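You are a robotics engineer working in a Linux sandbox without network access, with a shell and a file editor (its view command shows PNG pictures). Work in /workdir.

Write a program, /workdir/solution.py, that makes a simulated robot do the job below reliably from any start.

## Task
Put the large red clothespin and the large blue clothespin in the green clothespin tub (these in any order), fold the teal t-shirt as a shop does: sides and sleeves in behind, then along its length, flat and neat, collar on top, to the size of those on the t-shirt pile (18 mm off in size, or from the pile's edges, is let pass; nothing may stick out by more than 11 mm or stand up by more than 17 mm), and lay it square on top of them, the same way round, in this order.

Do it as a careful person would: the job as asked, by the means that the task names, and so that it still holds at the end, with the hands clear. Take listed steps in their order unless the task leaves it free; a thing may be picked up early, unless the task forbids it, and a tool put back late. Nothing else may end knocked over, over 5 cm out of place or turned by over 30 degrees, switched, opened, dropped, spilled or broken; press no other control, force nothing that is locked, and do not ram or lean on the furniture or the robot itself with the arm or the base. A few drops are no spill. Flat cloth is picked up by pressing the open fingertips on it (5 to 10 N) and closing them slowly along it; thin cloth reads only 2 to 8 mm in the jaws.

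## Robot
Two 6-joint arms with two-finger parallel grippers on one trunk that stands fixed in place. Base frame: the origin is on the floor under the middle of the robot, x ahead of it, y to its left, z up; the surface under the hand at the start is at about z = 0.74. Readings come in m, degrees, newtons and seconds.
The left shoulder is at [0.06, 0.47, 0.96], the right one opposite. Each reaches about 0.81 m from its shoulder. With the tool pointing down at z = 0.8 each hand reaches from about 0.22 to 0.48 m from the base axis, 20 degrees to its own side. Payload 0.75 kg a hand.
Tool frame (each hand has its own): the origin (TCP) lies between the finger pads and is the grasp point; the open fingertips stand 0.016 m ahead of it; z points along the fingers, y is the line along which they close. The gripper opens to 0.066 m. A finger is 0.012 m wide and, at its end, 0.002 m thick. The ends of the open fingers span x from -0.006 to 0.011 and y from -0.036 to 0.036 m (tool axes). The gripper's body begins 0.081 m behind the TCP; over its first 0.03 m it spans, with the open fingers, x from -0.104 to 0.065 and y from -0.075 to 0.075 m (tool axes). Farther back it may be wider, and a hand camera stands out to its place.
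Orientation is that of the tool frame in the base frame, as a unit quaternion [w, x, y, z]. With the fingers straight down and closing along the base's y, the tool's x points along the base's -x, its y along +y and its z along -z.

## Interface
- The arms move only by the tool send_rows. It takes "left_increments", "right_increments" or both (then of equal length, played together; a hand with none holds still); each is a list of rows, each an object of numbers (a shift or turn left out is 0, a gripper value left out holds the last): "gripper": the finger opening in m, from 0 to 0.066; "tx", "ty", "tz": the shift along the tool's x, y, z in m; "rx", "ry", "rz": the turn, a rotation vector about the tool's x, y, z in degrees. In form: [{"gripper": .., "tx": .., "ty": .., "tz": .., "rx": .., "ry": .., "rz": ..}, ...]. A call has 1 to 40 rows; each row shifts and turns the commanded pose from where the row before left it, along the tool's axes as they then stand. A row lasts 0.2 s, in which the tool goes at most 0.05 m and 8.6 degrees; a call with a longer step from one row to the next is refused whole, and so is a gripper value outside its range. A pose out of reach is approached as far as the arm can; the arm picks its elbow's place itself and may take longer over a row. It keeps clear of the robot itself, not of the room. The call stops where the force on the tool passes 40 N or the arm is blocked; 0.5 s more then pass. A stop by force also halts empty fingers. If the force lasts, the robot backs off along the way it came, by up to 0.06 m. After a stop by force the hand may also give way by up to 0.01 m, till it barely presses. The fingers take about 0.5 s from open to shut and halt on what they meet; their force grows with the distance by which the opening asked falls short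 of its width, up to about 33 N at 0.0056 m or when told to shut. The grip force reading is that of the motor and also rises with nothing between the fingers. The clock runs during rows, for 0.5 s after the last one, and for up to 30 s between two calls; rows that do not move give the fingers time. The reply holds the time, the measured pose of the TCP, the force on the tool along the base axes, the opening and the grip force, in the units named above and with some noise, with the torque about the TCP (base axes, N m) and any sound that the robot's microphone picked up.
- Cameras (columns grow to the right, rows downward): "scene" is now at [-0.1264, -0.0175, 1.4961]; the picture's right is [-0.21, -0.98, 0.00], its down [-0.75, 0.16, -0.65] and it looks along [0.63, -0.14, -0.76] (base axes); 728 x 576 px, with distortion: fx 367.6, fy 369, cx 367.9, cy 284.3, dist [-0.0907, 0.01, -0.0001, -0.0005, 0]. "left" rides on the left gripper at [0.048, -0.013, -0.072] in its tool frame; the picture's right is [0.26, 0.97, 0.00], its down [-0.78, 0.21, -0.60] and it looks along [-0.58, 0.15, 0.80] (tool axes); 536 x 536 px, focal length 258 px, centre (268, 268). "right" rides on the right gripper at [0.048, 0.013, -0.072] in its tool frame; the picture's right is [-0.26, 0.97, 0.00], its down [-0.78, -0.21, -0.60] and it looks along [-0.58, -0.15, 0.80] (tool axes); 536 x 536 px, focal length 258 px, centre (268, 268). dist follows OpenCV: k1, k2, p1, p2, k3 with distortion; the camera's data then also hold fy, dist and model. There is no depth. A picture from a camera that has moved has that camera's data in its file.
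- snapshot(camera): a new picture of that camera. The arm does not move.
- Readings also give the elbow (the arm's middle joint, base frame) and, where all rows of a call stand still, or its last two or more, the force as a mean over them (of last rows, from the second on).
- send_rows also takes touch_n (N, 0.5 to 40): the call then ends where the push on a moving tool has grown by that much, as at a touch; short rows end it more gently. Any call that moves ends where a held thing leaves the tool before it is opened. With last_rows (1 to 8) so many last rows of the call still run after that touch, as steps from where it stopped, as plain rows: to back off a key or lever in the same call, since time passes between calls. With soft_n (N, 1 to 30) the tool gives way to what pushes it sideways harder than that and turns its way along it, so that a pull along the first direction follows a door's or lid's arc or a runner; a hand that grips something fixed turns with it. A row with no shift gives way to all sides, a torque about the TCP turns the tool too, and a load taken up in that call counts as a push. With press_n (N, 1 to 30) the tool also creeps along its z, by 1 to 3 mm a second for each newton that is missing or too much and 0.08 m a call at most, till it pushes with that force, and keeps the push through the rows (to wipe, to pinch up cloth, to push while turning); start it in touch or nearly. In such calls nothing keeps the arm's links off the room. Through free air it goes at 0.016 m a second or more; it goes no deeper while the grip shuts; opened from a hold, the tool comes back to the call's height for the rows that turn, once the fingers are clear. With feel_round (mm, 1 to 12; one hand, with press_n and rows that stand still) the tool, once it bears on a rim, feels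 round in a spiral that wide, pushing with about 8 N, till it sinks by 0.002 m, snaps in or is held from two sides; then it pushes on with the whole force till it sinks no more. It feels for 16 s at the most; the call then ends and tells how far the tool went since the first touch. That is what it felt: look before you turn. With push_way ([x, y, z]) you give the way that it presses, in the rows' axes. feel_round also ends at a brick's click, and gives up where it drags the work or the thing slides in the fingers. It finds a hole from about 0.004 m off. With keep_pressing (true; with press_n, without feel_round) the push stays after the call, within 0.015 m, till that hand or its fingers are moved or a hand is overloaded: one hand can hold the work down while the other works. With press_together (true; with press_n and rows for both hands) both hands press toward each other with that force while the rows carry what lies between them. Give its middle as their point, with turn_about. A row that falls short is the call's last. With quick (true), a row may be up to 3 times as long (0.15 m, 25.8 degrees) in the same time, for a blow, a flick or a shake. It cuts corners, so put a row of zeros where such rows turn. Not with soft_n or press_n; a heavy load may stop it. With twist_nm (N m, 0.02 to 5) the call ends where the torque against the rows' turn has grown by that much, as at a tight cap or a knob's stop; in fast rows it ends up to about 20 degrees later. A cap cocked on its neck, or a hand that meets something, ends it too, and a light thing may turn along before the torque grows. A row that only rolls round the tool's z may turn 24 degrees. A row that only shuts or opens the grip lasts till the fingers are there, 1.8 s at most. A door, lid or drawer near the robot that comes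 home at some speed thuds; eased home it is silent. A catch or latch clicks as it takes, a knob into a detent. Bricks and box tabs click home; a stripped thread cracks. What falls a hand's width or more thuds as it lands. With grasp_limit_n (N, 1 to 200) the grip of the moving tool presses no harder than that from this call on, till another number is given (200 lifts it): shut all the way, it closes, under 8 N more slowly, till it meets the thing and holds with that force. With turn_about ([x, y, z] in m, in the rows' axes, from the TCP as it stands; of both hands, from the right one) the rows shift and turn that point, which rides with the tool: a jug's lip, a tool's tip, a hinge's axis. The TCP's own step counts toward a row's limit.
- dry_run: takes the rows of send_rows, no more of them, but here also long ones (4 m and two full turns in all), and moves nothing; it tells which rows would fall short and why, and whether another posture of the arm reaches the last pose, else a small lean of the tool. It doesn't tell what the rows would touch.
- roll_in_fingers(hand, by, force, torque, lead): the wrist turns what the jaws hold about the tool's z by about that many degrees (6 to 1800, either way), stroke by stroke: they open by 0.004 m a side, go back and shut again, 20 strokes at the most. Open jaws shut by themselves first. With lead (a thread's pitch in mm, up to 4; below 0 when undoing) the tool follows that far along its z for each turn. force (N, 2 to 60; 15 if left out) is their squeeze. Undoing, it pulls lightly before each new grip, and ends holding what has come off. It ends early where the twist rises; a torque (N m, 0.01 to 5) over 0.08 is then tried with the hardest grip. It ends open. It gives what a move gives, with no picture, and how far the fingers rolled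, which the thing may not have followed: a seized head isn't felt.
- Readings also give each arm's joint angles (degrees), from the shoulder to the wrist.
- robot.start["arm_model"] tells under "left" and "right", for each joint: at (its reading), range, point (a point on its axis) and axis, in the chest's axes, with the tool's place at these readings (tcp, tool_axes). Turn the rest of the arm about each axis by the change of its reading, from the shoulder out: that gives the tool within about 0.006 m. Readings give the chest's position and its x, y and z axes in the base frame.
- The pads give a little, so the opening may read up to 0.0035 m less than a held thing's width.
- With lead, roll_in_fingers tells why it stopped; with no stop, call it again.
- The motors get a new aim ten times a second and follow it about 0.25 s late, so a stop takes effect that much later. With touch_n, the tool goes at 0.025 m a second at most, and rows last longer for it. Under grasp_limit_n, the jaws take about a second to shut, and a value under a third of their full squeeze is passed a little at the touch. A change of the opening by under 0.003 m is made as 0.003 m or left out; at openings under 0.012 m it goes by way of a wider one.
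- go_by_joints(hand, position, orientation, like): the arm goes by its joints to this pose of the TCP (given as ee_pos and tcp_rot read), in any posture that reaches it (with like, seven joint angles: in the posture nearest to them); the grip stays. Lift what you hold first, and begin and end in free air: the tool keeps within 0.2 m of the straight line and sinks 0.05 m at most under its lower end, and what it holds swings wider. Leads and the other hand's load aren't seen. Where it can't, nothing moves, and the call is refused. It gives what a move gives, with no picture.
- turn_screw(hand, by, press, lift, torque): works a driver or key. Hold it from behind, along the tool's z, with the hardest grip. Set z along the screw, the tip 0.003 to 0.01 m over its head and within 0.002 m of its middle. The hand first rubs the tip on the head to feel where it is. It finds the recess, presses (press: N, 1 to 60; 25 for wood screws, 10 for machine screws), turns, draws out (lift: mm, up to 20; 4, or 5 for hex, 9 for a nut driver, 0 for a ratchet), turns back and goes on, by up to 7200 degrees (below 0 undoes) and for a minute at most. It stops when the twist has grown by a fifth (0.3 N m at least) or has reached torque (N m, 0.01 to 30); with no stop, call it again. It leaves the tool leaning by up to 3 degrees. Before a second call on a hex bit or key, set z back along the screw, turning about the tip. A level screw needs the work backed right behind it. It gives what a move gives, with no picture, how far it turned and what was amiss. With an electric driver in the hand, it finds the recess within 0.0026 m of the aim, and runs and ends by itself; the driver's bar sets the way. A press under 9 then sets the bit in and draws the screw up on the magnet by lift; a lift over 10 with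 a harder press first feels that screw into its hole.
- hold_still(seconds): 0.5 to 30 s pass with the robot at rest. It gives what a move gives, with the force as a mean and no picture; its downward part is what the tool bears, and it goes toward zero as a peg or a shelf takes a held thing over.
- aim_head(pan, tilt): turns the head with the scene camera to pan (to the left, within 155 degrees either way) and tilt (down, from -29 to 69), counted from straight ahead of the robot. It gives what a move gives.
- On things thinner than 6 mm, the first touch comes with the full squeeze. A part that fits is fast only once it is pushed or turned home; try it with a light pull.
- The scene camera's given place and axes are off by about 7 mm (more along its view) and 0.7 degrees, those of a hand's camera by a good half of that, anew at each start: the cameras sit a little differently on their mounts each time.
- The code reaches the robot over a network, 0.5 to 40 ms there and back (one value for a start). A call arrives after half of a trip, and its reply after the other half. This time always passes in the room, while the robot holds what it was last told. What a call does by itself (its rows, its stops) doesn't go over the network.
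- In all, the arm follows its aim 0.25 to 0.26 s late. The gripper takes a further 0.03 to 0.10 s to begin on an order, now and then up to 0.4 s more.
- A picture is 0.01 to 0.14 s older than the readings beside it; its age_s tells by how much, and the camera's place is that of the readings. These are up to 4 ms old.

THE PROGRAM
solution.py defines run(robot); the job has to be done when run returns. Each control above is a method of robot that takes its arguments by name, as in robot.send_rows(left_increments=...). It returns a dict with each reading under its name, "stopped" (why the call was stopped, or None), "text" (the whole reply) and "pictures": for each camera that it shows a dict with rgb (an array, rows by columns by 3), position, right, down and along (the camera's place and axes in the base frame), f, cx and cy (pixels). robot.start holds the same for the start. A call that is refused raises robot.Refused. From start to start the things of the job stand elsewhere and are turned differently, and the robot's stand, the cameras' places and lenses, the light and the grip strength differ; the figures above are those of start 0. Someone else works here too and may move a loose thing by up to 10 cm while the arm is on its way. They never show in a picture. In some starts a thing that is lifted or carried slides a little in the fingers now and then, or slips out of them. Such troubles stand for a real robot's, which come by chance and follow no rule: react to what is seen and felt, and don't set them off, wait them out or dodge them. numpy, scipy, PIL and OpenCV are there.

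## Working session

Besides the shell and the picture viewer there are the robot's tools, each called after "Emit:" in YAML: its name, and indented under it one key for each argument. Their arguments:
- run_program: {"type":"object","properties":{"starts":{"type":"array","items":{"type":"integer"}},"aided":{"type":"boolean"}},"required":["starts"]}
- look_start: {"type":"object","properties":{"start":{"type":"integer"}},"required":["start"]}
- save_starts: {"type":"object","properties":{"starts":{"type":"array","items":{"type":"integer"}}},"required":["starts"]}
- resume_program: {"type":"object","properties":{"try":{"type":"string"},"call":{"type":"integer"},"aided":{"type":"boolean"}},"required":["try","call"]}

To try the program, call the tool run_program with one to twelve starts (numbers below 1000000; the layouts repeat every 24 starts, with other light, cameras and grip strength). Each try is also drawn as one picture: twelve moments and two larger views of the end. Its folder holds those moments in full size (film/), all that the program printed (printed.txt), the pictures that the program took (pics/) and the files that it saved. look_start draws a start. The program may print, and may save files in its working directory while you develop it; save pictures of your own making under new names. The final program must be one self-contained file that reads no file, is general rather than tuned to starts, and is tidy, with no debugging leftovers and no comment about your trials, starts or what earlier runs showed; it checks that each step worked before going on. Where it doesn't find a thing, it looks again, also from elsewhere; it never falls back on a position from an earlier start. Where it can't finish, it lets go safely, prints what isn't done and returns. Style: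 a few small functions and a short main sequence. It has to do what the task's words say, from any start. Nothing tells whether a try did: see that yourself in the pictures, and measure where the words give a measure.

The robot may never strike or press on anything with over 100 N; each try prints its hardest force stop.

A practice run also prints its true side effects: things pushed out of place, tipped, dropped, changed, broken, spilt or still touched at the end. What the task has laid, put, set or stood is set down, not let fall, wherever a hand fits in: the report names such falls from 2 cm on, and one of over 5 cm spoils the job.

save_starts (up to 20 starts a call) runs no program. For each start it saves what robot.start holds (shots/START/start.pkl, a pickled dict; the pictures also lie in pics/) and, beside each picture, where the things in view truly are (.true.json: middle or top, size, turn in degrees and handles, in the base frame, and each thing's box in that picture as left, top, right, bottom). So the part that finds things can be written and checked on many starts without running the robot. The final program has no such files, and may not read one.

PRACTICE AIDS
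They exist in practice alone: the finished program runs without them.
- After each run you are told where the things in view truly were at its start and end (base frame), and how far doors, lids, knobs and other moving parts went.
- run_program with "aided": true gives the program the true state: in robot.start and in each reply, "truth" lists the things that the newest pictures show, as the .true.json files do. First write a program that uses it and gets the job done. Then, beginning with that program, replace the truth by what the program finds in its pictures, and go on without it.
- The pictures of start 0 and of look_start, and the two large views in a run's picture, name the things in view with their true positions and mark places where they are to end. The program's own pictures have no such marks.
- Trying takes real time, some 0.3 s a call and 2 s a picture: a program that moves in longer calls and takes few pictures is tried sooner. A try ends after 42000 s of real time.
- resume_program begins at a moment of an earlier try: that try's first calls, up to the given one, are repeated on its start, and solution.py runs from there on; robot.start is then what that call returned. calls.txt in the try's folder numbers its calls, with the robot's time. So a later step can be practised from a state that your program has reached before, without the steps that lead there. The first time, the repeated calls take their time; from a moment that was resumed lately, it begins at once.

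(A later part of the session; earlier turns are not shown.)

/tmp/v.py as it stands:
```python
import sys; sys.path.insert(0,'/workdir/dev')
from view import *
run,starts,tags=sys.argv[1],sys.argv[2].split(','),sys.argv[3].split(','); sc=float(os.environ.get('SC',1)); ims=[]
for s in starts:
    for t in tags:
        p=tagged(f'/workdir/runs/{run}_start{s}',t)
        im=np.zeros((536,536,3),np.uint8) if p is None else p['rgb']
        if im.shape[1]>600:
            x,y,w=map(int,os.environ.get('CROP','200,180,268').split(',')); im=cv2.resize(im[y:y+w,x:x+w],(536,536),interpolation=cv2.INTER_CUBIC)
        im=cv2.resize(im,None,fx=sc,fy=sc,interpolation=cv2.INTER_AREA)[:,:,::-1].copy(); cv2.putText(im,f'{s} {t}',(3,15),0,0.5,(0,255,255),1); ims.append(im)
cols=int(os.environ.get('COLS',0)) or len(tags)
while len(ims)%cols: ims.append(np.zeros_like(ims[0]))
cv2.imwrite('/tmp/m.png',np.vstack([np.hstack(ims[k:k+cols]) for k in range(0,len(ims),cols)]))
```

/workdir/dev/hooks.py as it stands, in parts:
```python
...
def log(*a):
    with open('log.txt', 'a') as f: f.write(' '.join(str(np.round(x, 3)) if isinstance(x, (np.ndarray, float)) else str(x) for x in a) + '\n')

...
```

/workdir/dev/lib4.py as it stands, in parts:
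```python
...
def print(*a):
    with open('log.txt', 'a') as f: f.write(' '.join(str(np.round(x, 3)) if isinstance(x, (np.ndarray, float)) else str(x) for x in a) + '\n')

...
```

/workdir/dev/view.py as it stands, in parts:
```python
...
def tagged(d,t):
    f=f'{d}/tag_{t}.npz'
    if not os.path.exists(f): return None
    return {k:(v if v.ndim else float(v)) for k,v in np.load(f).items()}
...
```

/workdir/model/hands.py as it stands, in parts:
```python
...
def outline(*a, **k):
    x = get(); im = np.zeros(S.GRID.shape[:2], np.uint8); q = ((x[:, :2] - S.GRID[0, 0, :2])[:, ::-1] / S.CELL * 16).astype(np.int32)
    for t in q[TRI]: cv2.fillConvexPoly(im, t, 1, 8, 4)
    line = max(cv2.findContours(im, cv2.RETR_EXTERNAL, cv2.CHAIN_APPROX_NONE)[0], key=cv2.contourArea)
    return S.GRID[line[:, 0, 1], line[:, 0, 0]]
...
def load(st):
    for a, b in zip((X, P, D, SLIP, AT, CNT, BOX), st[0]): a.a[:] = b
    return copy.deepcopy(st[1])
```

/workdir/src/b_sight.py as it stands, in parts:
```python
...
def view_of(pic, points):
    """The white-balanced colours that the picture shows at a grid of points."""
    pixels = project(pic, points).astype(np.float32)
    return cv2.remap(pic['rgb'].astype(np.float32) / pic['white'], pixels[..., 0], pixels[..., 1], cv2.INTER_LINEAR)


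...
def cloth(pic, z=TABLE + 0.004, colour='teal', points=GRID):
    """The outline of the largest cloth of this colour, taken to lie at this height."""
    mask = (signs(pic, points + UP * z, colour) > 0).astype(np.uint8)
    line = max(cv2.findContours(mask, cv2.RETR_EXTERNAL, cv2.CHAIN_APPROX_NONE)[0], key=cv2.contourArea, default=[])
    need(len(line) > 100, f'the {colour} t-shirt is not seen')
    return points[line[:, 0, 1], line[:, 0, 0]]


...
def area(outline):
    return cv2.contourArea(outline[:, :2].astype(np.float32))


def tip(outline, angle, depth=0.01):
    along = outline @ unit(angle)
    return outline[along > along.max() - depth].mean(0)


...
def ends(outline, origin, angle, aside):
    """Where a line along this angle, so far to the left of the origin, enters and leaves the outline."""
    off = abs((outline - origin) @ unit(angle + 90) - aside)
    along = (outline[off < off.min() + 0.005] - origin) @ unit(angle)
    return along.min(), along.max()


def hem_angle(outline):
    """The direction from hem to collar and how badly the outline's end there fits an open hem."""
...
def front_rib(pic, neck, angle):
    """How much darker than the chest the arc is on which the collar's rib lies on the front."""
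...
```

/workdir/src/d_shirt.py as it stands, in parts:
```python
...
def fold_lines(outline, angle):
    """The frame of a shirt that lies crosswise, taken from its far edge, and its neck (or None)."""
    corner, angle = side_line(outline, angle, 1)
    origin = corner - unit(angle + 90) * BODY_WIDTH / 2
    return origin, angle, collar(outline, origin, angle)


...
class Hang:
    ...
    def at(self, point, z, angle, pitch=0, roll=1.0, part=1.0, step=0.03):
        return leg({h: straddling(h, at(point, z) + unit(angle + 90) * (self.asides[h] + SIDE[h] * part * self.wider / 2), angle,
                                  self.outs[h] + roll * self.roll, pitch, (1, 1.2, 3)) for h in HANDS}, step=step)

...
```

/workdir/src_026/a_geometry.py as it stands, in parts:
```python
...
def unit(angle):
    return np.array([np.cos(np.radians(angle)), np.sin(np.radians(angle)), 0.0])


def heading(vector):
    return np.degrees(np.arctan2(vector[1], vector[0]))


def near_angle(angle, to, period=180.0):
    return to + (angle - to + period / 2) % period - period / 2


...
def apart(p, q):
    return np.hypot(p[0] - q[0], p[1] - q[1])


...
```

View /tmp/m.png

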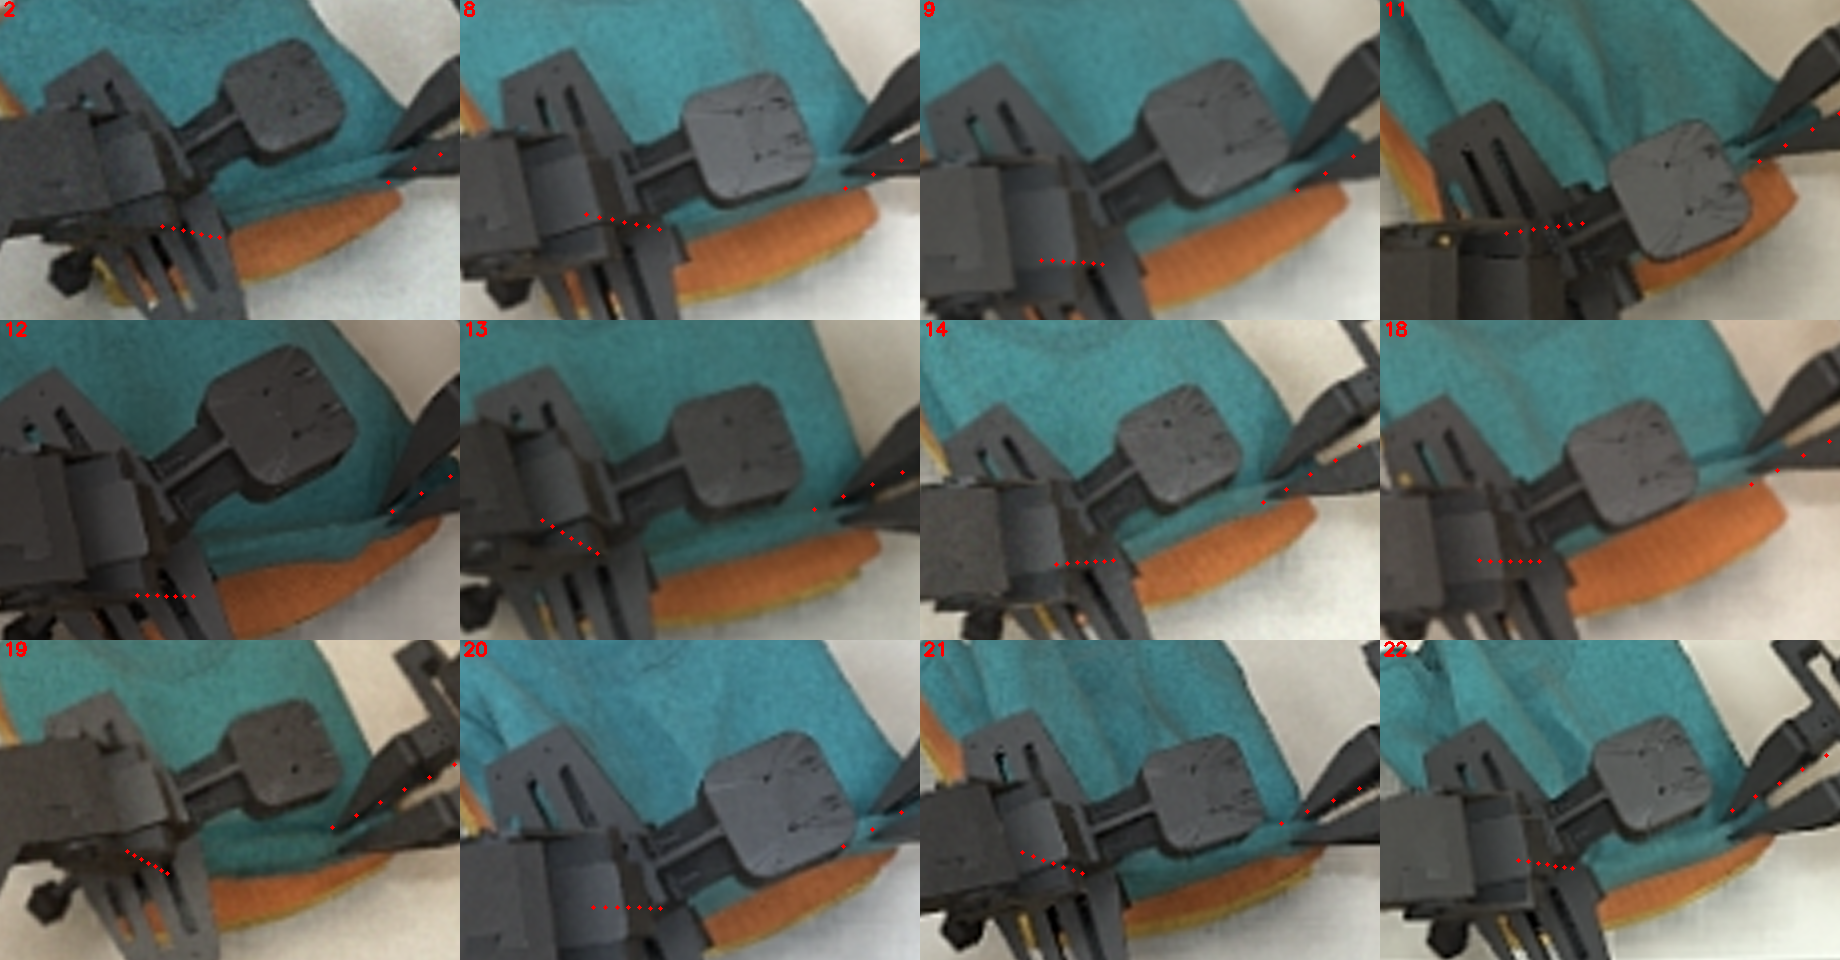

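```bash
cd /workdir && awk '/>> carry_tub/{c++} c>=1&&c<=2' runs/027_start18/log.txt | cut -c1-170 | head -40; echo; for s in 22 13 2 20; do grep "push_pile\|<< box\|PILE seepile" runs/027_start$s/log.txt | cut -c1-150 | tail -$([ $s = 22 ] && echo 18 || echo 7); echo; done; python3 /tmp/v.py 2>&1 | head -3; ls runs/027_start18/tag_find* runs/027_start18/tag_overtub* | xargs -n1 basename | tr '\n' ' '
```

```text
>> carry_tub ['S', [0.716, 0.286, 0.0]]
#32 snap scene find5 own=[[0.424, -0.428, 0.743], [0.362, -0.429, 0.741], [0.395, -0.245, 0.741], [0.471, -0.451, 0.745]] neck=[0.478, -0.42, 0.742] open=0.22 top=0.819  
<< locate [[0.454, -0.002, 0.0], 72]
#33 t=51.1 r=58 l [0.411 0.016 0.85 ] [-107   13   -4] err=[1 4 3] F=[-7.1, 9.7, 0.2] w=0.0345
#34 snap scene overtub2 own=[[0.424, -0.428, 0.743], [0.362, -0.429, 0.741], [0.395, -0.245, 0.741], [0.471, -0.451, 0.745]] neck=[0.478, -0.42, 0.742] open=0.22 top=0.81
<< locate None
#35 t=53.8 r=61 l [0.322 0.283 0.852] [-36   0   0] err=[ 2 -3  2] F=[6.2, -3.3, -2.7] w=0.0345
#36 snap scene find6 own=[[0.424, -0.428, 0.743], [0.362, -0.429, 0.741], [0.395, -0.245, 0.741], [0.471, -0.451, 0.745]] neck=[0.478, -0.42, 0.742] open=0.22 top=0.819  
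<< locate [[0.456, -0.004, 0.0], 70]
#37 t=57.4 r=66 l [0.414 0.012 0.848] [-109   14   -4] err=[1 1 1] F=[-7.8, 10.2, 0.0] w=0.0345
#38 snap scene overtub3 own=[[0.424, -0.428, 0.743], [0.362, -0.429, 0.741], [0.395, -0.245, 0.741], [0.471, -0.451, 0.745]] neck=[0.478, -0.42, 0.742] open=0.22 top=0.81
<< locate None
#39 t=60.4 r=69 l [0.321 0.283 0.851] [-36   0   0] err=[ 1 -3  1] F=[4.5, -3.4, -2.9] w=0.0345
#40 snap scene find7 own=[[0.424, -0.428, 0.743], [0.362, -0.429, 0.741], [0.395, -0.245, 0.741], [0.471, -0.451, 0.745]] neck=[0.478, -0.42, 0.742] open=0.22 top=0.819  
<< locate [[0.454, -0.002, 0.0], 72]
#41 t=63.7 r=72 l [0.409 0.016 0.849] [-107   13   -4] err=[-1  3  2] F=[-7.9, 10.0, 0.2] w=0.0345
#42 snap scene overtub4 own=[[0.424, -0.428, 0.743], [0.362, -0.429, 0.741], [0.395, -0.245, 0.741], [0.471, -0.451, 0.745]] neck=[0.478, -0.42, 0.742] open=0.22 top=0.81
<< locate None
#43 t=66.6 r=75 l [0.32  0.281 0.849] [-36   0   0] err=[ 0 -5 -1] F=[5.0, -4.1, -2.3] w=0.0345
#44 snap scene find8 own=[[0.424, -0.428, 0.743], [0.362, -0.429, 0.741], [0.395, -0.245, 0.741], [0.471, -0.451, 0.745]] neck=[0.478, -0.42, 0.742] open=0.22 top=0.819  
<< locate [[0.454, -0.002, 0.0], 72]
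#45 t=70.0 r=79 l [0.411 0.014 0.849] [-107   13   -4] err=[1 2 2] F=[-7.0, 9.8, 0.1] w=0.0345
#46 snap scene overtub5 own=[[0.424, -0.428, 0.743], [0.362, -0.429, 0.741], [0.395, -0.245, 0.741], [0.471, -0.451, 0.745]] neck=[0.478, -0.42, 0.742] open=0.22 top=0.81
<< locate None
#47 t=72.7 r=82 l [0.319 0.283 0.849] [-36   0  -1] err=[-1 -3 -1] F=[5.2, -4.3, -1.6] w=0.0345
#48 snap scene find9 own=[[0.424, -0.428, 0.743], [0.362, -0.429, 0.741], [0.395, -0.245, 0.741], [0.471, -0.451, 0.745]] neck=[0.478, -0.42, 0.742] open=0.22 top=0.819  
<< locate [[0.454, -0.002, 0.0], 72]
MISS carry_tub the tub is not where it was seen
>> put_down []
#49 t=74.5 r=85 l [0.317 0.285 0.85 ] [-35   0   0] err=[-3 -1 -3] F=[1.6, -0.8, -3.9] w=0.0345
#49 t=74.5 r=85 r [ 0.327 -0.5    0.999] [0 0 1] err=[-3  0 -4] F=[-2.5, 0.0, -3.9] w=0.0354
#50 t=76.6 r=86 l [0.326 0.499 0.993] [ 0 -1 -1] err=[-5 -1 -7] F=[0.7, -1.6, -4.8] w=0.0345
#50 t=76.6 r=86 r [ 0.33  -0.5    1.003] [0 1 0] err=[0 0 3] F=[0.0, -0.5, 3.0] w=0.0354
>> carry_tub ['S', [0.716, 0.286, 0.0]]
#51 snap scene find10 own=[[0.424, -0.428, 0.743], [0.362, -0.429, 0.741], [0.395, -0.245, 0.741], [0.471, -0.451, 0.745]] neck=[0.478, -0.42, 0.742] open=0.22 top=0.819 
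<< locate [[0.454, -0.002, 0.0], 72]
#52 t=80.8 r=91 l [0.41  0.015 0.85 ] [-107   13   -4] err=[0 3 3] F=[-6.6, 10.1, 0.6] w=0.0345
#53 snap scene overtub6 own=[[0.424, -0.428, 0.743], [0.362, -0.429, 0.741], [0.395, -0.245, 0.741], [0.471, -0.451, 0.745]] neck=[0.478, -0.42, 0.742] open=0.22 top=0.81
<< locate None
#54 t=83.6 r=94 l [0.322 0.282 0.851] [-36   0  -1] err=[ 2 -4  1] F=[4.8, -4.3, -1.3] w=0.0345

>> push_pile [[[0.426, -0.403, 0.0], 3.013], [[0.408, -0.224, 0.0], 17], 15, 0.003]
   PILE seepile3 {'orange': [[0.397, -0.223, 0.771], -69.0, 0, [0.761, 0.781]], 'yellow': [[0.406, -0.222, 0.75], -70.0, 0, [0.738, 0.762]]}
<< box [[0.393, -0.22, 0.0], 20.924]
>> push_pile [[[0.393, -0.22, 0.0], 20.924], [[0.434, -0.441, 0.0], 0.013], 22, 0.011]
   PILE seepile4 {'orange': [[0.432, -0.444, 0.771], -93.0, 0, [0.761, 0.781]], 'yellow': [[0.44, -0.444, 0.75], -92.0, 0, [0.738, 0.762]]}
<< box [[0.414, -0.427, 0.0], -5.877]
>> push_pile [[[0.414, -0.427, 0.0], -5.877], [[0.42, -0.538, 0.0], 11.345], 22, 0.011]
   PILE seepile5 {'orange': [[0.441, -0.535, 0.771], -81.0, 0, [0.761, 0.781]], 'yellow': [[0.452, -0.526, 0.75], -81.0, 0, [0.738, 0.762]]}
<< box [[0.421, -0.52, 0.0], 7.352]
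>> push_pile [[[0.421, -0.52, 0.0], 7.352], [[0.428, -0.63, 0.0], -1.102], 22, 0.011]
   PILE seepile6 {'orange': [[0.442, -0.627, 0.771], -93.0, 0, [0.761, 0.781]], 'yellow': [[0.451, -0.627, 0.75], -93.0, 0, [0.738, 0.762]]}
<< box [[0.423, -0.605, 0.0], -5.44]
>> push_pile [[[0.423, -0.605, 0.0], -5.44], [[0.428, -0.63, 0.0], -1.102], 22, 0.011]
   PILE seepile7 {'orange': [[0.442, -0.628, 0.771], -93.0, 0, [0.761, 0.781]], 'yellow': [[0.451, -0.628, 0.75], -93.0, 0, [0.738, 0.762]]}
<< box [[0.423, -0.606, 0.0], -5.194]
>> push_pile [[[0.423, -0.606, 0.0], -5.194], [[0.428, -0.63, 0.0], -1.102], 22, 0.011]
   PILE seepile8 {'orange': [[0.442, -0.629, 0.771], -92.0, 0, [0.761, 0.781]], 'yellow': [[0.451, -0.628, 0.75], -93.0, 0, [0.738, 0.762]]}
<< box [[0.423, -0.606, 0.0], -5.194]

<< box [[0.403, -0.354, 0.0], -28.523]
>> push_pile [[[0.403, -0.354, 0.0], -28.523], [[0.408, -0.22, 0.0], 17], 15, 0.003]
   PILE seepile2 {'orange': [[0.426, -0.203, 0.771], -78.0, 0, [0.761, 0.781]], 'yellow': [[0.438, -0.198, 0.75], -82.0, 0, [0.738, 0.762]]}
<< box [[0.418, -0.208, 0.0], 12.407]
>> push_pile [[[0.418, -0.208, 0.0], 12.407], [[0.403, -0.354, 0.0], -28.523], 22, 0.011]
   PILE seepile3 {'orange': [[0.391, -0.34, 0.771], -126.0, 0, [0.761, 0.781]], 'yellow': [[0.404, -0.338, 0.75], -126.0, 0, [0.738, 0.762]]}
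<< box [[0.38, -0.343, 0.0], -34.695]

<< box [[0.459, -0.457, 0.0], 3.302]
>> push_pile [[[0.459, -0.457, 0.0], 3.302], [[0.467, -0.576, 0.0], 4.186], 22, 0.011]
   PILE seepile6 {'orange': [[0.46, -0.571, 0.771], -90.0, 0, [0.761, 0.781]], 'yellow': [[0.47, -0.572, 0.75], -90.0, 0, [0.738, 0.762]]}
<< box [[0.466, -0.566, 0.0], 5.711]
>> push_pile [[[0.466, -0.566, 0.0], 5.711], [[0.485, -0.673, 0.0], 15.751], 22, 0.011]
   PILE seepile7 {'orange': [[0.478, -0.668, 0.771], -79.0, 0, [0.761, 0.781]], 'yellow': [[0.491, -0.661, 0.75], -79.0, 0, [0.738, 0.762]]}
<< box [[0.487, -0.659, 0.0], 18.687]

<< box [[0.399, -0.226, 0.0], 20.225]
>> push_pile [[[0.399, -0.226, 0.0], 20.225], [[0.46, -0.414, 0.0], 16.034], 22, 0.011]
   PILE seepile4 {'orange': [[0.461, -0.404, 0.771], -77.0, 0, [0.761, 0.781]], 'yellow': [[0.473, -0.394, 0.75], -79.0, 0, [0.738, 0.762]]}
<< box [[0.466, -0.428, 0.0], 15.611]
>> push_pile [[[0.466, -0.428, 0.0], 15.611], [[0.439, -0.586, 0.0], -26.565], 22, 0.011]
   PILE seepile5 {'orange': [[0.437, -0.576, 0.771], -120.0, 0, [0.761, 0.781]], 'yellow': [[0.447, -0.576, 0.75], -122.0, 0, [0.738, 0.762]]}
<< box [[0.434, -0.601, 0.0], -25.866]

Traceback (most recent call last):
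  File "/tmp/v.py", line 3, in <module>
    run,starts,tags=sys.argv[1],sys.argv[2].split(','),sys.argv[3].split(','); sc=float(os.environ.get('SC',1)); ims=[]
tag_find0.npz tag_find1.npz tag_find10.npz tag_find11.npz tag_find12.npz tag_find13.npz tag_find14.npz tag_find15.npz tag_find2.npz tag_find3.npz tag_find4.npz tag_find5.npz tag_find6.npz tag_find7.npz tag_find8.npz tag_find9.npz tag_overtub0.npz tag_overtub1.npz tag_overtub2.npz tag_overtub3.npz tag_overtub4.npz tag_overtub5.npz tag_overtub6.npz tag_overtub7.npz tag_overtub8.npz tag_overtub9.npz 
```

```bash
cd /workdir && cat > /tmp/q6.py <<'EOF'
import sys,re,glob,numpy as np
U=lambda a:np.array([np.cos(np.radians(a)),np.sin(np.radians(a))])
for run in sys.argv[1:]:
  for s in sorted(int(d.split('start')[-1]) for d in glob.glob(f'/workdir/runs/{run}_start*')):
    L=open(f'/workdir/runs/{run}_start{s}/log.txt').read()
    if 'snap scene end1' not in L: continue
    S=[(m[1],eval(m[2]),eval(m[3]),float(m[4]),eval(m[5]),m.start()) for m in re.finditer(r'snap scene (\w+) own=(\[\[.*?\]\]) neck=(\[.*?\]) open=\S+ top=(\S+).*\n   PILE \w+ (.*)',L)]
    first=[x for x in S if x[0].startswith('seepile')][0]; last=[x for x in S if x[0].startswith('seepile')][-1]; e=[x for x in S if x[0]=='end1'][-1]
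    def F(x):
        c=np.array(x[4]['orange'][0][:2]); a=x[4]['orange'][1]+90
        return np.round((np.array([*x[1][:2],x[2]])[:,:2]-c)@np.c_[U(a),U(a+90)]*1000).astype(int)
    errs=[]
    for x in S:
        if x[0].startswith('seepile') and x[5]>e[5]:
            b=eval(re.search(r'<< box (.*)',L[x[5]:])[1]); a=x[4]['orange'][1]+90
            errs.append((*np.round((np.array(b[0][:2])-x[4]['orange'][0][:2])@np.c_[U(a),U(a+90)]*1000).astype(int).tolist(),round(b[1]-a)))
    d={k:(np.round((np.array(last[4][k][0][:2])-first[4][k][0][:2])*1000).astype(int).tolist(),last[4][k][1]-first[4][k][1]) for k in ('orange','yellow')}
    print(run,s,d,'packet moved',(F(last)-F(e)).tolist(),round(last[3]-e[3],3),'seen err',errs)
EOF
python3 /tmp/q6.py 027 026
```

```text
027 2 {'orange': ([-6, 19], -4.0), 'yellow': ([-3, 13], -2.0)} packet moved [[0, 2], [2, 1], [0, 1]] -0.001 seen err [(6, 4, 5), (6, 5, 6), (11, 7, 8)]
027 8 {'orange': ([-1, 14], -4.0), 'yellow': ([-3, 8], -1.0)} packet moved [[0, 3], [1, 4], [0, 2]] 0.0 seen err [(10, -5, 9), (11, -1, 9)]
027 9 {'orange': ([9, 10], 0.0), 'yellow': ([9, 2], 2.0)} packet moved [[1, 1], [0, 0], [1, 0]] 0.0 seen err [(8, 6, 3), (8, 8, 3), (11, 9, 3)]
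027 11 {'orange': ([16, 11], -3.0), 'yellow': ([17, 7], 0.0)} packet moved [[1, 0], [0, 0], [0, 1]] -0.001 seen err [(-8, 10, 9), (-4, 6, 12)]
027 12 {'orange': ([16, 5], 1.0), 'yellow': ([18, 0], 4.0)} packet moved [[-1, 2], [2, 1], [1, 1]] 0.0 seen err [(7, 1, 0), (10, -1, 2)]
027 13 {'orange': ([-22, 12], -7.0), 'yellow': ([-19, 11], -4.0)} packet moved [[1, -1], [-1, -3], [1, -3]] 0.0 seen err [(-7, -9, 1)]
027 14 {'orange': ([2, 0], -5.0), 'yellow': ([6, -3], -5.0)} packet moved [[0, 1], [1, 0], [1, 0]] 0.0 seen err [(-5, 0, 1)]
027 18 {'orange': ([-3, 7], -2.0), 'yellow': ([-2, 3], 0.0)} packet moved [[-1, 1], [1, 3], [0, 1]] 0.0 seen err [(-1, 13, -7), (-1, 14, -7), (-3, 14, -7)]
027 19 {'orange': ([-8, 4], -5.0), 'yellow': ([-9, -5], -3.0)} packet moved [[-1, 2], [1, 1], [0, 1]] 0.001 seen err [(-11, -4, -1), (-13, -3, 0), (-13, -3, 1)]
027 20 {'orange': ([-2, -8], -2.0), 'yellow': ([-2, -12], -1.0)} packet moved [[0, 2], [1, 0], [1, 1]] -0.002 seen err [(-1, -25, 3), (10, -23, 4)]
027 21 {'orange': ([-13, 9], -4.0), 'yellow': ([-18, 2], 0.0)} packet moved [[-1, 1], [0, 2], [0, 1]] 0.0 seen err [(-13, -1, 10), (-11, 4, 4)]
027 22 {'orange': ([5, 13], -2.0), 'yellow': ([5, 11], 0.0)} packet moved [[1, 4], [1, 1], [1, 0]] -0.003 seen err [(-19, 16, -3), (-17, 18, -2), (-20, 21, -2), (-20, 21, -2), (-20, 22, -3)]
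026 1 {'orange': ([4, -5], -6.0), 'yellow': ([6, -10], -4.0)} packet moved [[0, 1], [0, -1], [1, -9]] -0.01 seen err [(-3, -3, 4), (-3, -3, 4)]
026 3 {'orange': ([2, -5], 2.0), 'yellow': ([4, -9], 2.0)} packet moved [[1, -1], [-2, -4], [-1, -2]] -0.003 seen err [(2, 1, -4), (3, 3, -3)]
026 5 {'orange': ([-8, -1], -2.0), 'yellow': ([-7, -8], 0.0)} packet moved [[0, 5], [2, 1], [7, -17]] -0.007 seen err [(6, 13, 3), (6, 12, 3)]
026 6 {'orange': ([-9, -1], -2.0), 'yellow': ([-10, -4], -3.0)} packet moved [[2, -1], [-1, -2], [0, 0]] -0.01 seen err [(6, 9, -1), (7, 10, -1), (9, 10, -1)]
026 10 {'orange': ([-16, -5], -6.0), 'yellow': ([-15, -11], -3.0)} packet moved [[-1, 1], [-1, -1], [-1, -3]] -0.005 seen err [(-6, -10, -7), (-9, -5, -4)]
026 15 {'orange': ([1, -9], 0.0), 'yellow': ([1, -15], 4.0)} packet moved [[0, 3], [-2, -6], [-1, 4]] -0.005 seen err [(-21, -9, 0), (-22, -16, -1)]
026 16 {'orange': ([-13, -5], -9.0), 'yellow': ([-15, -14], -3.0)} packet moved [[1, -2], [0, -5], [0, -3]] -0.002 seen err [(0, 1, 0), (5, 5, 2)]
026 23 {'orange': ([-8, -5], -1.0), 'yellow': ([-6, -10], 1.0)} packet moved [[0, 2], [-2, -4], [-1, -9]] -0.006 seen err [(6, 14, 1), (6, 14, 2)]
```

```bash
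cd /workdir && cat > /tmp/ds.py <<'EOF'
import sys,re,glob,pickle; sys.path[:0]=['/workdir','/workdir/dev']
import numpy as np, solution as S, cv2
from view import tagged
D=[]
for run in ('022','023','024','025','026','027'):
  for d in sorted(glob.glob(f'/workdir/runs/{run}_start*')):
    L=open(d+'/log.txt').read(); prev=None
    for m in re.finditer(r'snap scene (layout\d+) own=(\[\[.*?\]\]) neck=(\[.*?\]) open=(\S+)',L):
        own,neck=np.array(eval(m[2])),np.array(eval(m[3]))
        if prev is not None and abs(own-prev).max()<0.003: continue
        prev=own; p=tagged(d,m[1])
        if 'white' not in p: continue
        try: o=S.cloth(p)
        except S.Miss: continue
        a,mis=S.hem_angle(o); x,y=own[:,0],own[:,1]; sign=np.sum(x*np.roll(y,-1)-y*np.roll(x,-1))/2
        D.append(dict(d=d,tag=m[1],o=o,a=a,mis=mis,own=own,neck=neck,open=float(m[4]),sign=sign,size=S.area(o)))
pickle.dump(D,open('/tmp/ds.pkl','wb')); print(len(D))
EOF
time python3 /tmp/ds.py; cat > /tmp/q7.py <<'EOF'
import sys,pickle; sys.path[:0]=['/workdir','/workdir/dev']
import numpy as np, solution as S, cv2
from view import tagged
D=pickle.load(open('/tmp/ds.pkl','rb'))
def collar2(outline, origin, angle):
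    u, v = (outline - origin) @ S.unit(angle), (outline - origin) @ S.unit(angle + 90)
    best=None
    for mid in (0,-0.025,0.025,-0.045):
        sides = [outline[(s * (v-mid) > 0.02) & (s * (v-mid) < 0.08) & (u > S.SHIRT_LENGTH - 0.035)] for s in (1, -1)]
        if not all(map(len, sides)): continue
        a, b = (S.tip(side, angle, 0.003) for side in sides)
        m=(a+b)/2; an=S.heading(a-b)-90
        notch = -S.ends(outline, m, an, 0)[1]
        if 0.075 < S.apart(a, b) < 0.13 and notch > 0.005 and abs(S.near_angle(an-angle,0,360))<20: return m,S.near_angle(an,angle,360),S.apart(a,b),notch
def rib2(pic, neck, angle, width):
    arc = np.radians(np.linspace(-55, 55, 23))[:, None]
    radii = np.r_[np.linspace(-0.013, -0.003, 6), np.linspace(0.004, 0.018, 6)]
    def contrast(depth, aside):
        u, v = -(depth + radii) * np.cos(arc), aside + (width*0.58 + radii) * np.sin(arc)
        grey = S.view_of(pic, S.at(neck, S.TABLE + 0.005) + u[..., None] * S.unit(angle) + v[..., None] * S.unit(angle + 90))[..., 1]
        return np.median(1 - grey[:, :6].mean(1) / grey[:, 6:].mean(1))
    return max(contrast(depth, aside) for depth in np.arange(0.066, 0.089, 0.003) for aside in (-0.01,-0.005, 0, 0.005,0.01))
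rows=[]
for e in D:
    if e['mis']<0.0105 and abs(e['a']+90)<30 and e['size']>0.11:
        o=e['o']; p=tagged(e['d'],e['tag'])
        try: origin,angle,neck=S.fold_lines(o,e['a'])
        except S.Miss: continue
        r=S.front_rib(p,neck,angle) if neck is not None else np.nan
        c=collar2(o,origin,angle); r2=rib2(p,*c[:3]) if c else np.nan
        ta=S.heading(e['neck']-e['own'][:2].mean(0))
        rows.append((e['sign']>0,r2 if c else -1,f"{e['d'][-11:]:11s} {e['tag']:8s} front={e['sign']>0:d} size {e['size']:.3f} mis {e['mis']:.4f} hem {e['a']} side {angle:.0f} true {ta:.0f} rib {r:.3f} rib2 {r2:.3f} "+(f"off {(c[0]-origin)@S.unit(angle+90)*1000:.0f} len {(c[0]-origin)@S.unit(angle)*1000:.0f} ang {c[1]-angle:.0f} w {c[2]*1000:.0f}" if c else '')))
for r in sorted(rows): print(r[2])
EOF
python3 /tmp/q7.py
```

```text
439
/026_start0 layout5  front=0 size 0.121 mis 0.0104 hem -108 side -115 true -103 rib nan rib2 nan 
/026_start0 layout9  front=0 size 0.122 mis 0.0062 hem -90 side -100 true -88 rib nan rib2 nan 
/026_start7 layout16 front=0 size 0.155 mis 0.0075 hem -78 side -53 true -71 rib nan rib2 nan 
/026_start7 layout17 front=0 size 0.152 mis 0.0102 hem -75 side -66 true -70 rib nan rib2 nan 
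026_start17 layout24 front=0 size 0.158 mis 0.0037 hem -90 side -83 true -88 rib nan rib2 nan 
026_start23 layout10 front=0 size 0.147 mis 0.0086 hem -90 side -83 true -74 rib nan rib2 nan 
026_start23 layout13 front=0 size 0.149 mis 0.0099 hem -87 side -63 true -72 rib nan rib2 nan 
027_start20 layout12 front=0 size 0.162 mis 0.0070 hem -84 side -65 true -74 rib nan rib2 nan 
027_start21 layout4  front=0 size 0.151 mis 0.0055 hem -93 side -92 true -95 rib -0.000 rib2 0.008 off -18 len 484 ang -0 w 110
/026_start1 layout15 front=0 size 0.173 mis 0.0055 hem -87 side -85 true -86 rib 0.013 rib2 0.010 off -14 len 486 ang -3 w 111
/025_start7 layout4  front=0 size 0.147 mis 0.0075 hem -90 side -88 true -92 rib 0.008 rib2 0.010 off -11 len 478 ang -5 w 118
/026_start7 layout4  front=0 size 0.148 mis 0.0101 hem -93 side -88 true -95 rib nan rib2 0.011 off -41 len 480 ang -6 w 112
/023_start6 layout11 front=0 size 0.159 mis 0.0030 hem -90 side -84 true -88 rib 0.021 rib2 0.011 off -15 len 482 ang -4 w 113
/024_start6 layout8  front=0 size 0.155 mis 0.0036 hem -87 side -86 true -86 rib 0.013 rib2 0.015 off 16 len 474 ang -0 w 106
023_start10 layout5  front=0 size 0.166 mis 0.0036 hem -81 side -72 true -80 rib nan rib2 0.015 off -52 len 484 ang -13 w 100
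/024_start6 layout14 front=0 size 0.148 mis 0.0099 hem -87 side -87 true -90 rib 0.014 rib2 0.015 off 4 len 461 ang -6 w 109
/026_start5 layout13 front=0 size 0.163 mis 0.0023 hem -90 side -90 true -89 rib 0.017 rib2 0.017 off 9 len 479 ang 0 w 120
026_start15 layout12 front=0 size 0.163 mis 0.0031 hem -81 side -79 true -82 rib 0.024 rib2 0.021 off -4 len 485 ang -7 w 113
026_start23 layout11 front=0 size 0.147 mis 0.0083 hem -90 side -80 true -74 rib nan rib2 0.023 off 17 len 457 ang 6 w 94
027_start20 layout29 front=0 size 0.157 mis 0.0027 hem -81 side -83 true -78 rib nan rib2 0.025 off 46 len 458 ang -7 w 93
026_start17 layout9  front=0 size 0.152 mis 0.0065 hem -90 side -90 true -91 rib 0.020 rib2 0.026 off 5 len 478 ang -1 w 108
027_start20 layout7  front=0 size 0.167 mis 0.0050 hem -87 side -87 true -87 rib 0.018 rib2 0.027 off 9 len 485 ang -4 w 97
/024_start6 layout10 front=0 size 0.143 mis 0.0095 hem -90 side -89 true -91 rib 0.017 rib2 0.028 off -4 len 469 ang -3 w 102
027_start20 layout9  front=0 size 0.151 mis 0.0065 hem -90 side -85 true -88 rib 0.033 rib2 0.032 off -11 len 487 ang -7 w 110
/023_start6 layout7  front=0 size 0.149 mis 0.0096 hem -90 side -87 true -92 rib 0.030 rib2 0.033 off -8 len 478 ang -3 w 107
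026_start23 layout12 front=0 size 0.149 mis 0.0095 hem -90 side -76 true -73 rib 0.028 rib2 0.037 off 2 len 464 ang 1 w 99
/024_start6 layout4  front=0 size 0.146 mis 0.0091 hem -90 side -91 true -94 rib 0.029 rib2 0.040 off 0 len 475 ang 1 w 105
/023_start3 layout5  front=0 size 0.164 mis 0.0078 hem -72 side -63 true -71 rib 0.038 rib2 0.042 off -26 len 473 ang -6 w 100
026_start17 layout17 front=0 size 0.160 mis 0.0034 hem -87 side -85 true -85 rib 0.020 rib2 0.044 off 13 len 476 ang -1 w 82
/026_start7 layout10 front=0 size 0.135 mis 0.0078 hem -96 side -94 true -99 rib nan rib2 0.045 off -48 len 458 ang -8 w 105
/026_start7 layout19 front=0 size 0.125 mis 0.0097 hem -96 side -98 true -96 rib nan rib2 0.063 off 0 len 455 ang -3 w 103
023_start10 layout7  front=0 size 0.129 mis 0.0062 hem -96 side -101 true -97 rib 0.074 rib2 0.074 off 7 len 467 ang -2 w 103
026_start17 layout19 front=0 size 0.146 mis 0.0043 hem -99 side -98 true -96 rib 0.038 rib2 0.102 off 14 len 472 ang 3 w 104
/026_start7 layout12 front=0 size 0.130 mis 0.0100 hem -93 side -91 true -93 rib nan rib2 0.185 off -22 len 456 ang -5 w 105
/023_start6 layout6  front=1 size 0.143 mis 0.0037 hem -84 side -82 true -88 rib nan rib2 nan 
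/026_start0 layout10 front=1 size 0.119 mis 0.0066 hem -96 side -97 true -101 rib nan rib2 nan 
/026_start0 layout8  front=1 size 0.127 mis 0.0037 hem -96 side -101 true -100 rib nan rib2 nan 
/026_start7 layout18 front=1 size 0.144 mis 0.0080 hem -93 side -103 true -95 rib nan rib2 nan 
/026_start7 layout9  front=1 size 0.155 mis 0.0054 hem -84 side -83 true -72 rib nan rib2 nan 
026_start17 layout12 front=1 size 0.132 mis 0.0078 hem -90 side -98 true -94 rib nan rib2 nan 
026_start17 layout8  front=1 size 0.146 mis 0.0029 hem -84 side -86 true -90 rib nan rib2 nan 
027_start20 layout24 front=1 size 0.157 mis 0.0075 hem -84 side -70 true -81 rib nan rib2 nan 
027_start21 layout3  front=1 size 0.149 mis 0.0033 hem -84 side -85 true -85 rib nan rib2 nan 
/026_start7 layout11 front=1 size 0.151 mis 0.0045 hem -87 side -85 true -84 rib 0.036 rib2 0.029 off 13 len 467 ang 5 w 118
027_start20 layout10 front=1 size 0.143 mis 0.0087 hem -84 side -92 true -91 rib 0.030 rib2 0.033 off 14 len 484 ang 7 w 105
027_start20 layout8  front=1 size 0.151 mis 0.0060 hem -93 side -92 true -97 rib 0.043 rib2 0.046 off -22 len 489 ang -0 w 108
026_start17 layout25 front=1 size 0.150 mis 0.0071 hem -90 side -93 true -92 rib 0.058 rib2 0.051 off 21 len 478 ang 10 w 108
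/025_start7 layout3  front=1 size 0.157 mis 0.0061 hem -84 side -87 true -87 rib nan rib2 0.054 off -3 len 468 ang 9 w 81
/024_start6 layout9  front=1 size 0.145 mis 0.0070 hem -93 side -92 true -94 rib 0.061 rib2 0.064 off 0 len 471 ang 2 w 109
026_start17 layout10 front=1 size 0.147 mis 0.0080 hem -90 side -92 true -96 rib 0.066 rib2 0.066 off -1 len 483 ang 2 w 106
/026_start7 layout5  front=1 size 0.150 mis 0.0075 hem -84 side -83 true -89 rib 0.063 rib2 0.066 off -16 len 477 ang -1 w 108
026_start17 layout18 front=1 size 0.148 mis 0.0092 hem -90 side -91 true -94 rib 0.067 rib2 0.067 off 5 len 481 ang 1 w 103
/026_start5 layout14 front=1 size 0.149 mis 0.0080 hem -90 side -93 true -95 rib 0.073 rib2 0.073 off -7 len 487 ang 1 w 112
/026_start3 layout3  front=1 size 0.157 mis 0.0043 hem -84 side -81 true -87 rib 0.062 rib2 0.075 off -21 len 464 ang -10 w 101
/026_start1 layout16 front=1 size 0.159 mis 0.0030 hem -87 side -89 true -93 rib 0.073 rib2 0.075 off -19 len 485 ang -1 w 112
027_start21 layout5  front=1 size 0.151 mis 0.0064 hem -84 side -83 true -90 rib 0.075 rib2 0.076 off -21 len 479 ang -4 w 111
026_start15 layout13 front=1 size 0.151 mis 0.0077 hem -87 side -86 true -90 rib 0.068 rib2 0.076 off -12 len 482 ang -0 w 109
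/025_start0 layout3  front=1 size 0.162 mis 0.0028 hem -81 side -83 true -84 rib 0.082 rib2 0.078 off 5 len 481 ang -1 w 114
/025_start3 layout3  front=1 size 0.158 mis 0.0038 hem -90 side -88 true -90 rib 0.082 rib2 0.079 off -4 len 473 ang -3 w 111
/025_start6 layout3  front=1 size 0.161 mis 0.0039 hem -87 side -85 true -88 rib 0.084 rib2 0.082 off -4 len 475 ang -5 w 109
/026_start0 layout3  front=1 size 0.161 mis 0.0047 hem -84 side -86 true -88 rib 0.082 rib2 0.083 off 0 len 478 ang -0 w 113
/024_start3 layout3  front=1 size 0.158 mis 0.0031 hem -84 side -85 true -86 rib 0.082 rib2 0.083 off 2 len 475 ang 1 w 109
027_start14 layout3  front=1 size 0.165 mis 0.0038 hem -87 side -90 true -91 rib 0.084 rib2 0.083 off 3 len 482 ang -3 w 113
/027_start8 layout3  front=1 size 0.159 mis 0.0052 hem -87 side -87 true -91 rib 0.081 rib2 0.083 off -3 len 474 ang -4 w 110
/023_start0 layout3  front=1 size 0.163 mis 0.0054 hem -87 side -88 true -90 rib 0.080 rib2 0.085 off -6 len 481 ang -1 w 114
026_start23 layout18 front=1 size 0.160 mis 0.0037 hem -87 side -86 true -87 rib 0.087 rib2 0.085 off -2 len 473 ang -1 w 109
023_start15 layout3  front=1 size 0.165 mis 0.0061 hem -84 side -80 true -85 rib 0.084 rib2 0.085 off -16 len 479 ang -7 w 110
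/024_start0 layout3  front=1 size 0.164 mis 0.0047 hem -87 side -87 true -89 rib 0.085 rib2 0.085 off 2 len 477 ang -1 w 111
026_start23 layout3  front=1 size 0.156 mis 0.0051 hem -81 side -83 true -87 rib 0.082 rib2 0.086 off -20 len 469 ang -4 w 108
026_start10 layout4  front=1 size 0.163 mis 0.0059 hem -87 side -88 true -92 rib 0.080 rib2 0.086 off -12 len 481 ang -3 w 115
/024_start6 layout3  front=1 size 0.156 mis 0.0047 hem -84 side -86 true -92 rib 0.085 rib2 0.087 off -12 len 465 ang -6 w 103
/025_start7 layout5  front=1 size 0.153 mis 0.0048 hem -93 side -90 true -94 rib 0.088 rib2 0.087 off -16 len 478 ang -1 w 114
026_start16 layout3  front=1 size 0.157 mis 0.0023 hem -90 side -91 true -93 rib 0.088 rib2 0.087 off 3 len 469 ang -4 w 110
/026_start1 layout3  front=1 size 0.174 mis 0.0067 hem -84 side -86 true -88 rib 0.093 rib2 0.088 off -16 len 486 ang 0 w 114
024_start17 layout3  front=1 size 0.159 mis 0.0044 hem -90 side -90 true -94 rib 0.089 rib2 0.088 off -10 len 472 ang -7 w 116
024_start15 layout3  front=1 size 0.166 mis 0.0070 hem -84 side -84 true -85 rib 0.090 rib2 0.088 off 10 len 480 ang 1 w 109
025_start23 layout3  front=1 size 0.159 mis 0.0043 hem -87 side -87 true -88 rib 0.090 rib2 0.088 off 1 len 476 ang 0 w 112
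027_start11 layout3  front=1 size 0.163 mis 0.0053 hem -84 side -84 true -86 rib 0.090 rib2 0.088 off -1 len 476 ang -0 w 110
/024_start1 layout3  front=1 size 0.171 mis 0.0064 hem -81 side -84 true -86 rib 0.089 rib2 0.088 off -12 len 483 ang -1 w 111
027_start19 layout3  front=1 size 0.165 mis 0.0031 hem -84 side -86 true -86 rib 0.087 rib2 0.088 off 9 len 484 ang -1 w 111
025_start10 layout3  front=1 size 0.162 mis 0.0038 hem -87 side -91 true -91 rib 0.091 rib2 0.089 off 5 len 479 ang -3 w 113
025_start15 layout3  front=1 size 0.168 mis 0.0069 hem -78 side -79 true -84 rib 0.090 rib2 0.089 off -14 len 477 ang -4 w 115
/024_start5 layout3  front=1 size 0.163 mis 0.0044 hem -84 side -87 true -87 rib 0.086 rib2 0.089 off -6 len 476 ang -4 w 111
027_start13 layout3  front=1 size 0.164 mis 0.0047 hem -87 side -87 true -88 rib 0.088 rib2 0.089 off 1 len 479 ang 1 w 111
027_start22 layout3  front=1 size 0.165 mis 0.0061 hem -84 side -88 true -86 rib 0.090 rib2 0.089 off 10 len 479 ang 0 w 112
024_start23 layout3  front=1 size 0.156 mis 0.0040 hem -87 side -87 true -87 rib 0.089 rib2 0.090 off 6 len 472 ang -0 w 109
025_start17 layout3  front=1 size 0.164 mis 0.0049 hem -90 side -89 true -91 rib 0.090 rib2 0.090 off -9 len 472 ang -6 w 109
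/027_start9 layout3  front=1 size 0.159 mis 0.0054 hem -87 side -88 true -93 rib 0.088 rib2 0.090 off -9 len 469 ang -4 w 112
024_start10 layout3  front=1 size 0.167 mis 0.0058 hem -87 side -89 true -92 rib 0.090 rib2 0.090 off -13 len 477 ang -4 w 108
027_start18 layout3  front=1 size 0.154 mis 0.0049 hem -87 side -86 true -89 rib 0.089 rib2 0.090 off 2 len 470 ang 1 w 107
/024_start4 layout3  front=1 size 0.165 mis 0.0043 hem -87 side -89 true -88 rib 0.086 rib2 0.091 off 2 len 477 ang 1 w 112
027_start12 layout3  front=1 size 0.160 mis 0.0042 hem -87 side -87 true -90 rib 0.091 rib2 0.091 off -11 len 476 ang -5 w 108
/024_start7 layout3  front=1 size 0.166 mis 0.0042 hem -84 side -87 true -87 rib 0.089 rib2 0.091 off -4 len 483 ang -1 w 111
/027_start2 layout3  front=1 size 0.150 mis 0.0031 hem -84 side -84 true -87 rib 0.092 rib2 0.091 off -8 len 463 ang -4 w 108
/023_start4 layout3  front=1 size 0.163 mis 0.0051 hem -81 side -84 true -82 rib 0.088 rib2 0.091 off 12 len 476 ang 1 w 111
026_start16 layout11 front=1 size 0.158 mis 0.0028 hem -93 side -91 true -93 rib 0.091 rib2 0.091 off -4 len 469 ang -4 w 109
/023_start5 layout6  front=1 size 0.168 mis 0.0044 hem -87 side -85 true -88 rib 0.091 rib2 0.092 off -21 len 480 ang -3 w 112
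023_start17 layout10 front=1 size 0.155 mis 0.0036 hem -84 side -85 true -89 rib 0.095 rib2 0.092 off -12 len 471 ang -4 w 113
026_start15 layout3  front=1 size 0.162 mis 0.0048 hem -87 side -84 true -87 rib 0.092 rib2 0.092 off -14 len 482 ang -4 w 109
/023_start6 layout12 front=1 size 0.151 mis 0.0075 hem -90 side -93 true -94 rib 0.090 rib2 0.092 off 12 len 477 ang 3 w 113
/026_start7 layout3  front=1 size 0.163 mis 0.0083 hem -87 side -87 true -88 rib 0.091 rib2 0.092 off 9 len 478 ang -1 w 95
/026_start5 layout3  front=1 size 0.170 mis 0.0055 hem -90 side -89 true -87 rib 0.089 rib2 0.093 off -2 len 480 ang 1 w 109
/025_start5 layout3  front=1 size 0.166 mis 0.0060 hem -90 side -90 true -90 rib 0.090 rib2 0.093 off -4 len 481 ang -2 w 105
/025_start4 layout3  front=1 size 0.162 mis 0.0043 hem -87 side -88 true -88 rib 0.094 rib2 0.093 off 1 len 477 ang -0 w 109
024_start16 layout3  front=1 size 0.158 mis 0.0025 hem -90 side -89 true -91 rib 0.094 rib2 0.094 off -3 len 473 ang -4 w 104
023_start16 layout3  front=1 size 0.161 mis 0.0025 hem -87 side -87 true -88 rib 0.095 rib2 0.094 off -1 len 473 ang -3 w 110
/025_start1 layout3  front=1 size 0.167 mis 0.0058 hem -87 side -87 true -88 rib 0.094 rib2 0.094 off -8 len 483 ang 0 w 109
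027_start20 layout30 front=1 size 0.143 mis 0.0072 hem -93 side -92 true -98 rib 0.089 rib2 0.095 off -25 len 477 ang -3 w 104
025_start16 layout3  front=1 size 0.161 mis 0.0035 hem -90 side -90 true -90 rib 0.095 rib2 0.096 off 11 len 475 ang 0 w 109
/023_start7 layout5  front=1 size 0.164 mis 0.0054 hem -90 side -90 true -90 rib 0.100 rib2 0.097 off -7 len 473 ang -7 w 109
/026_start6 layout3  front=1 size 0.167 mis 0.0045 hem -81 side -79 true -84 rib 0.092 rib2 0.097 off -9 len 478 ang -2 w 102
/026_start4 layout3  front=1 size 0.167 mis 0.0043 hem -81 side -85 true -83 rib 0.095 rib2 0.097 off 13 len 479 ang 2 w 111
023_start10 layout6  front=1 size 0.155 mis 0.0034 hem -93 side -97 true -92 rib nan rib2 0.106 off 45 len 474 ang 10 w 109
real	0m22.218s
user	0m16.902s
sys	0m5.187s
```

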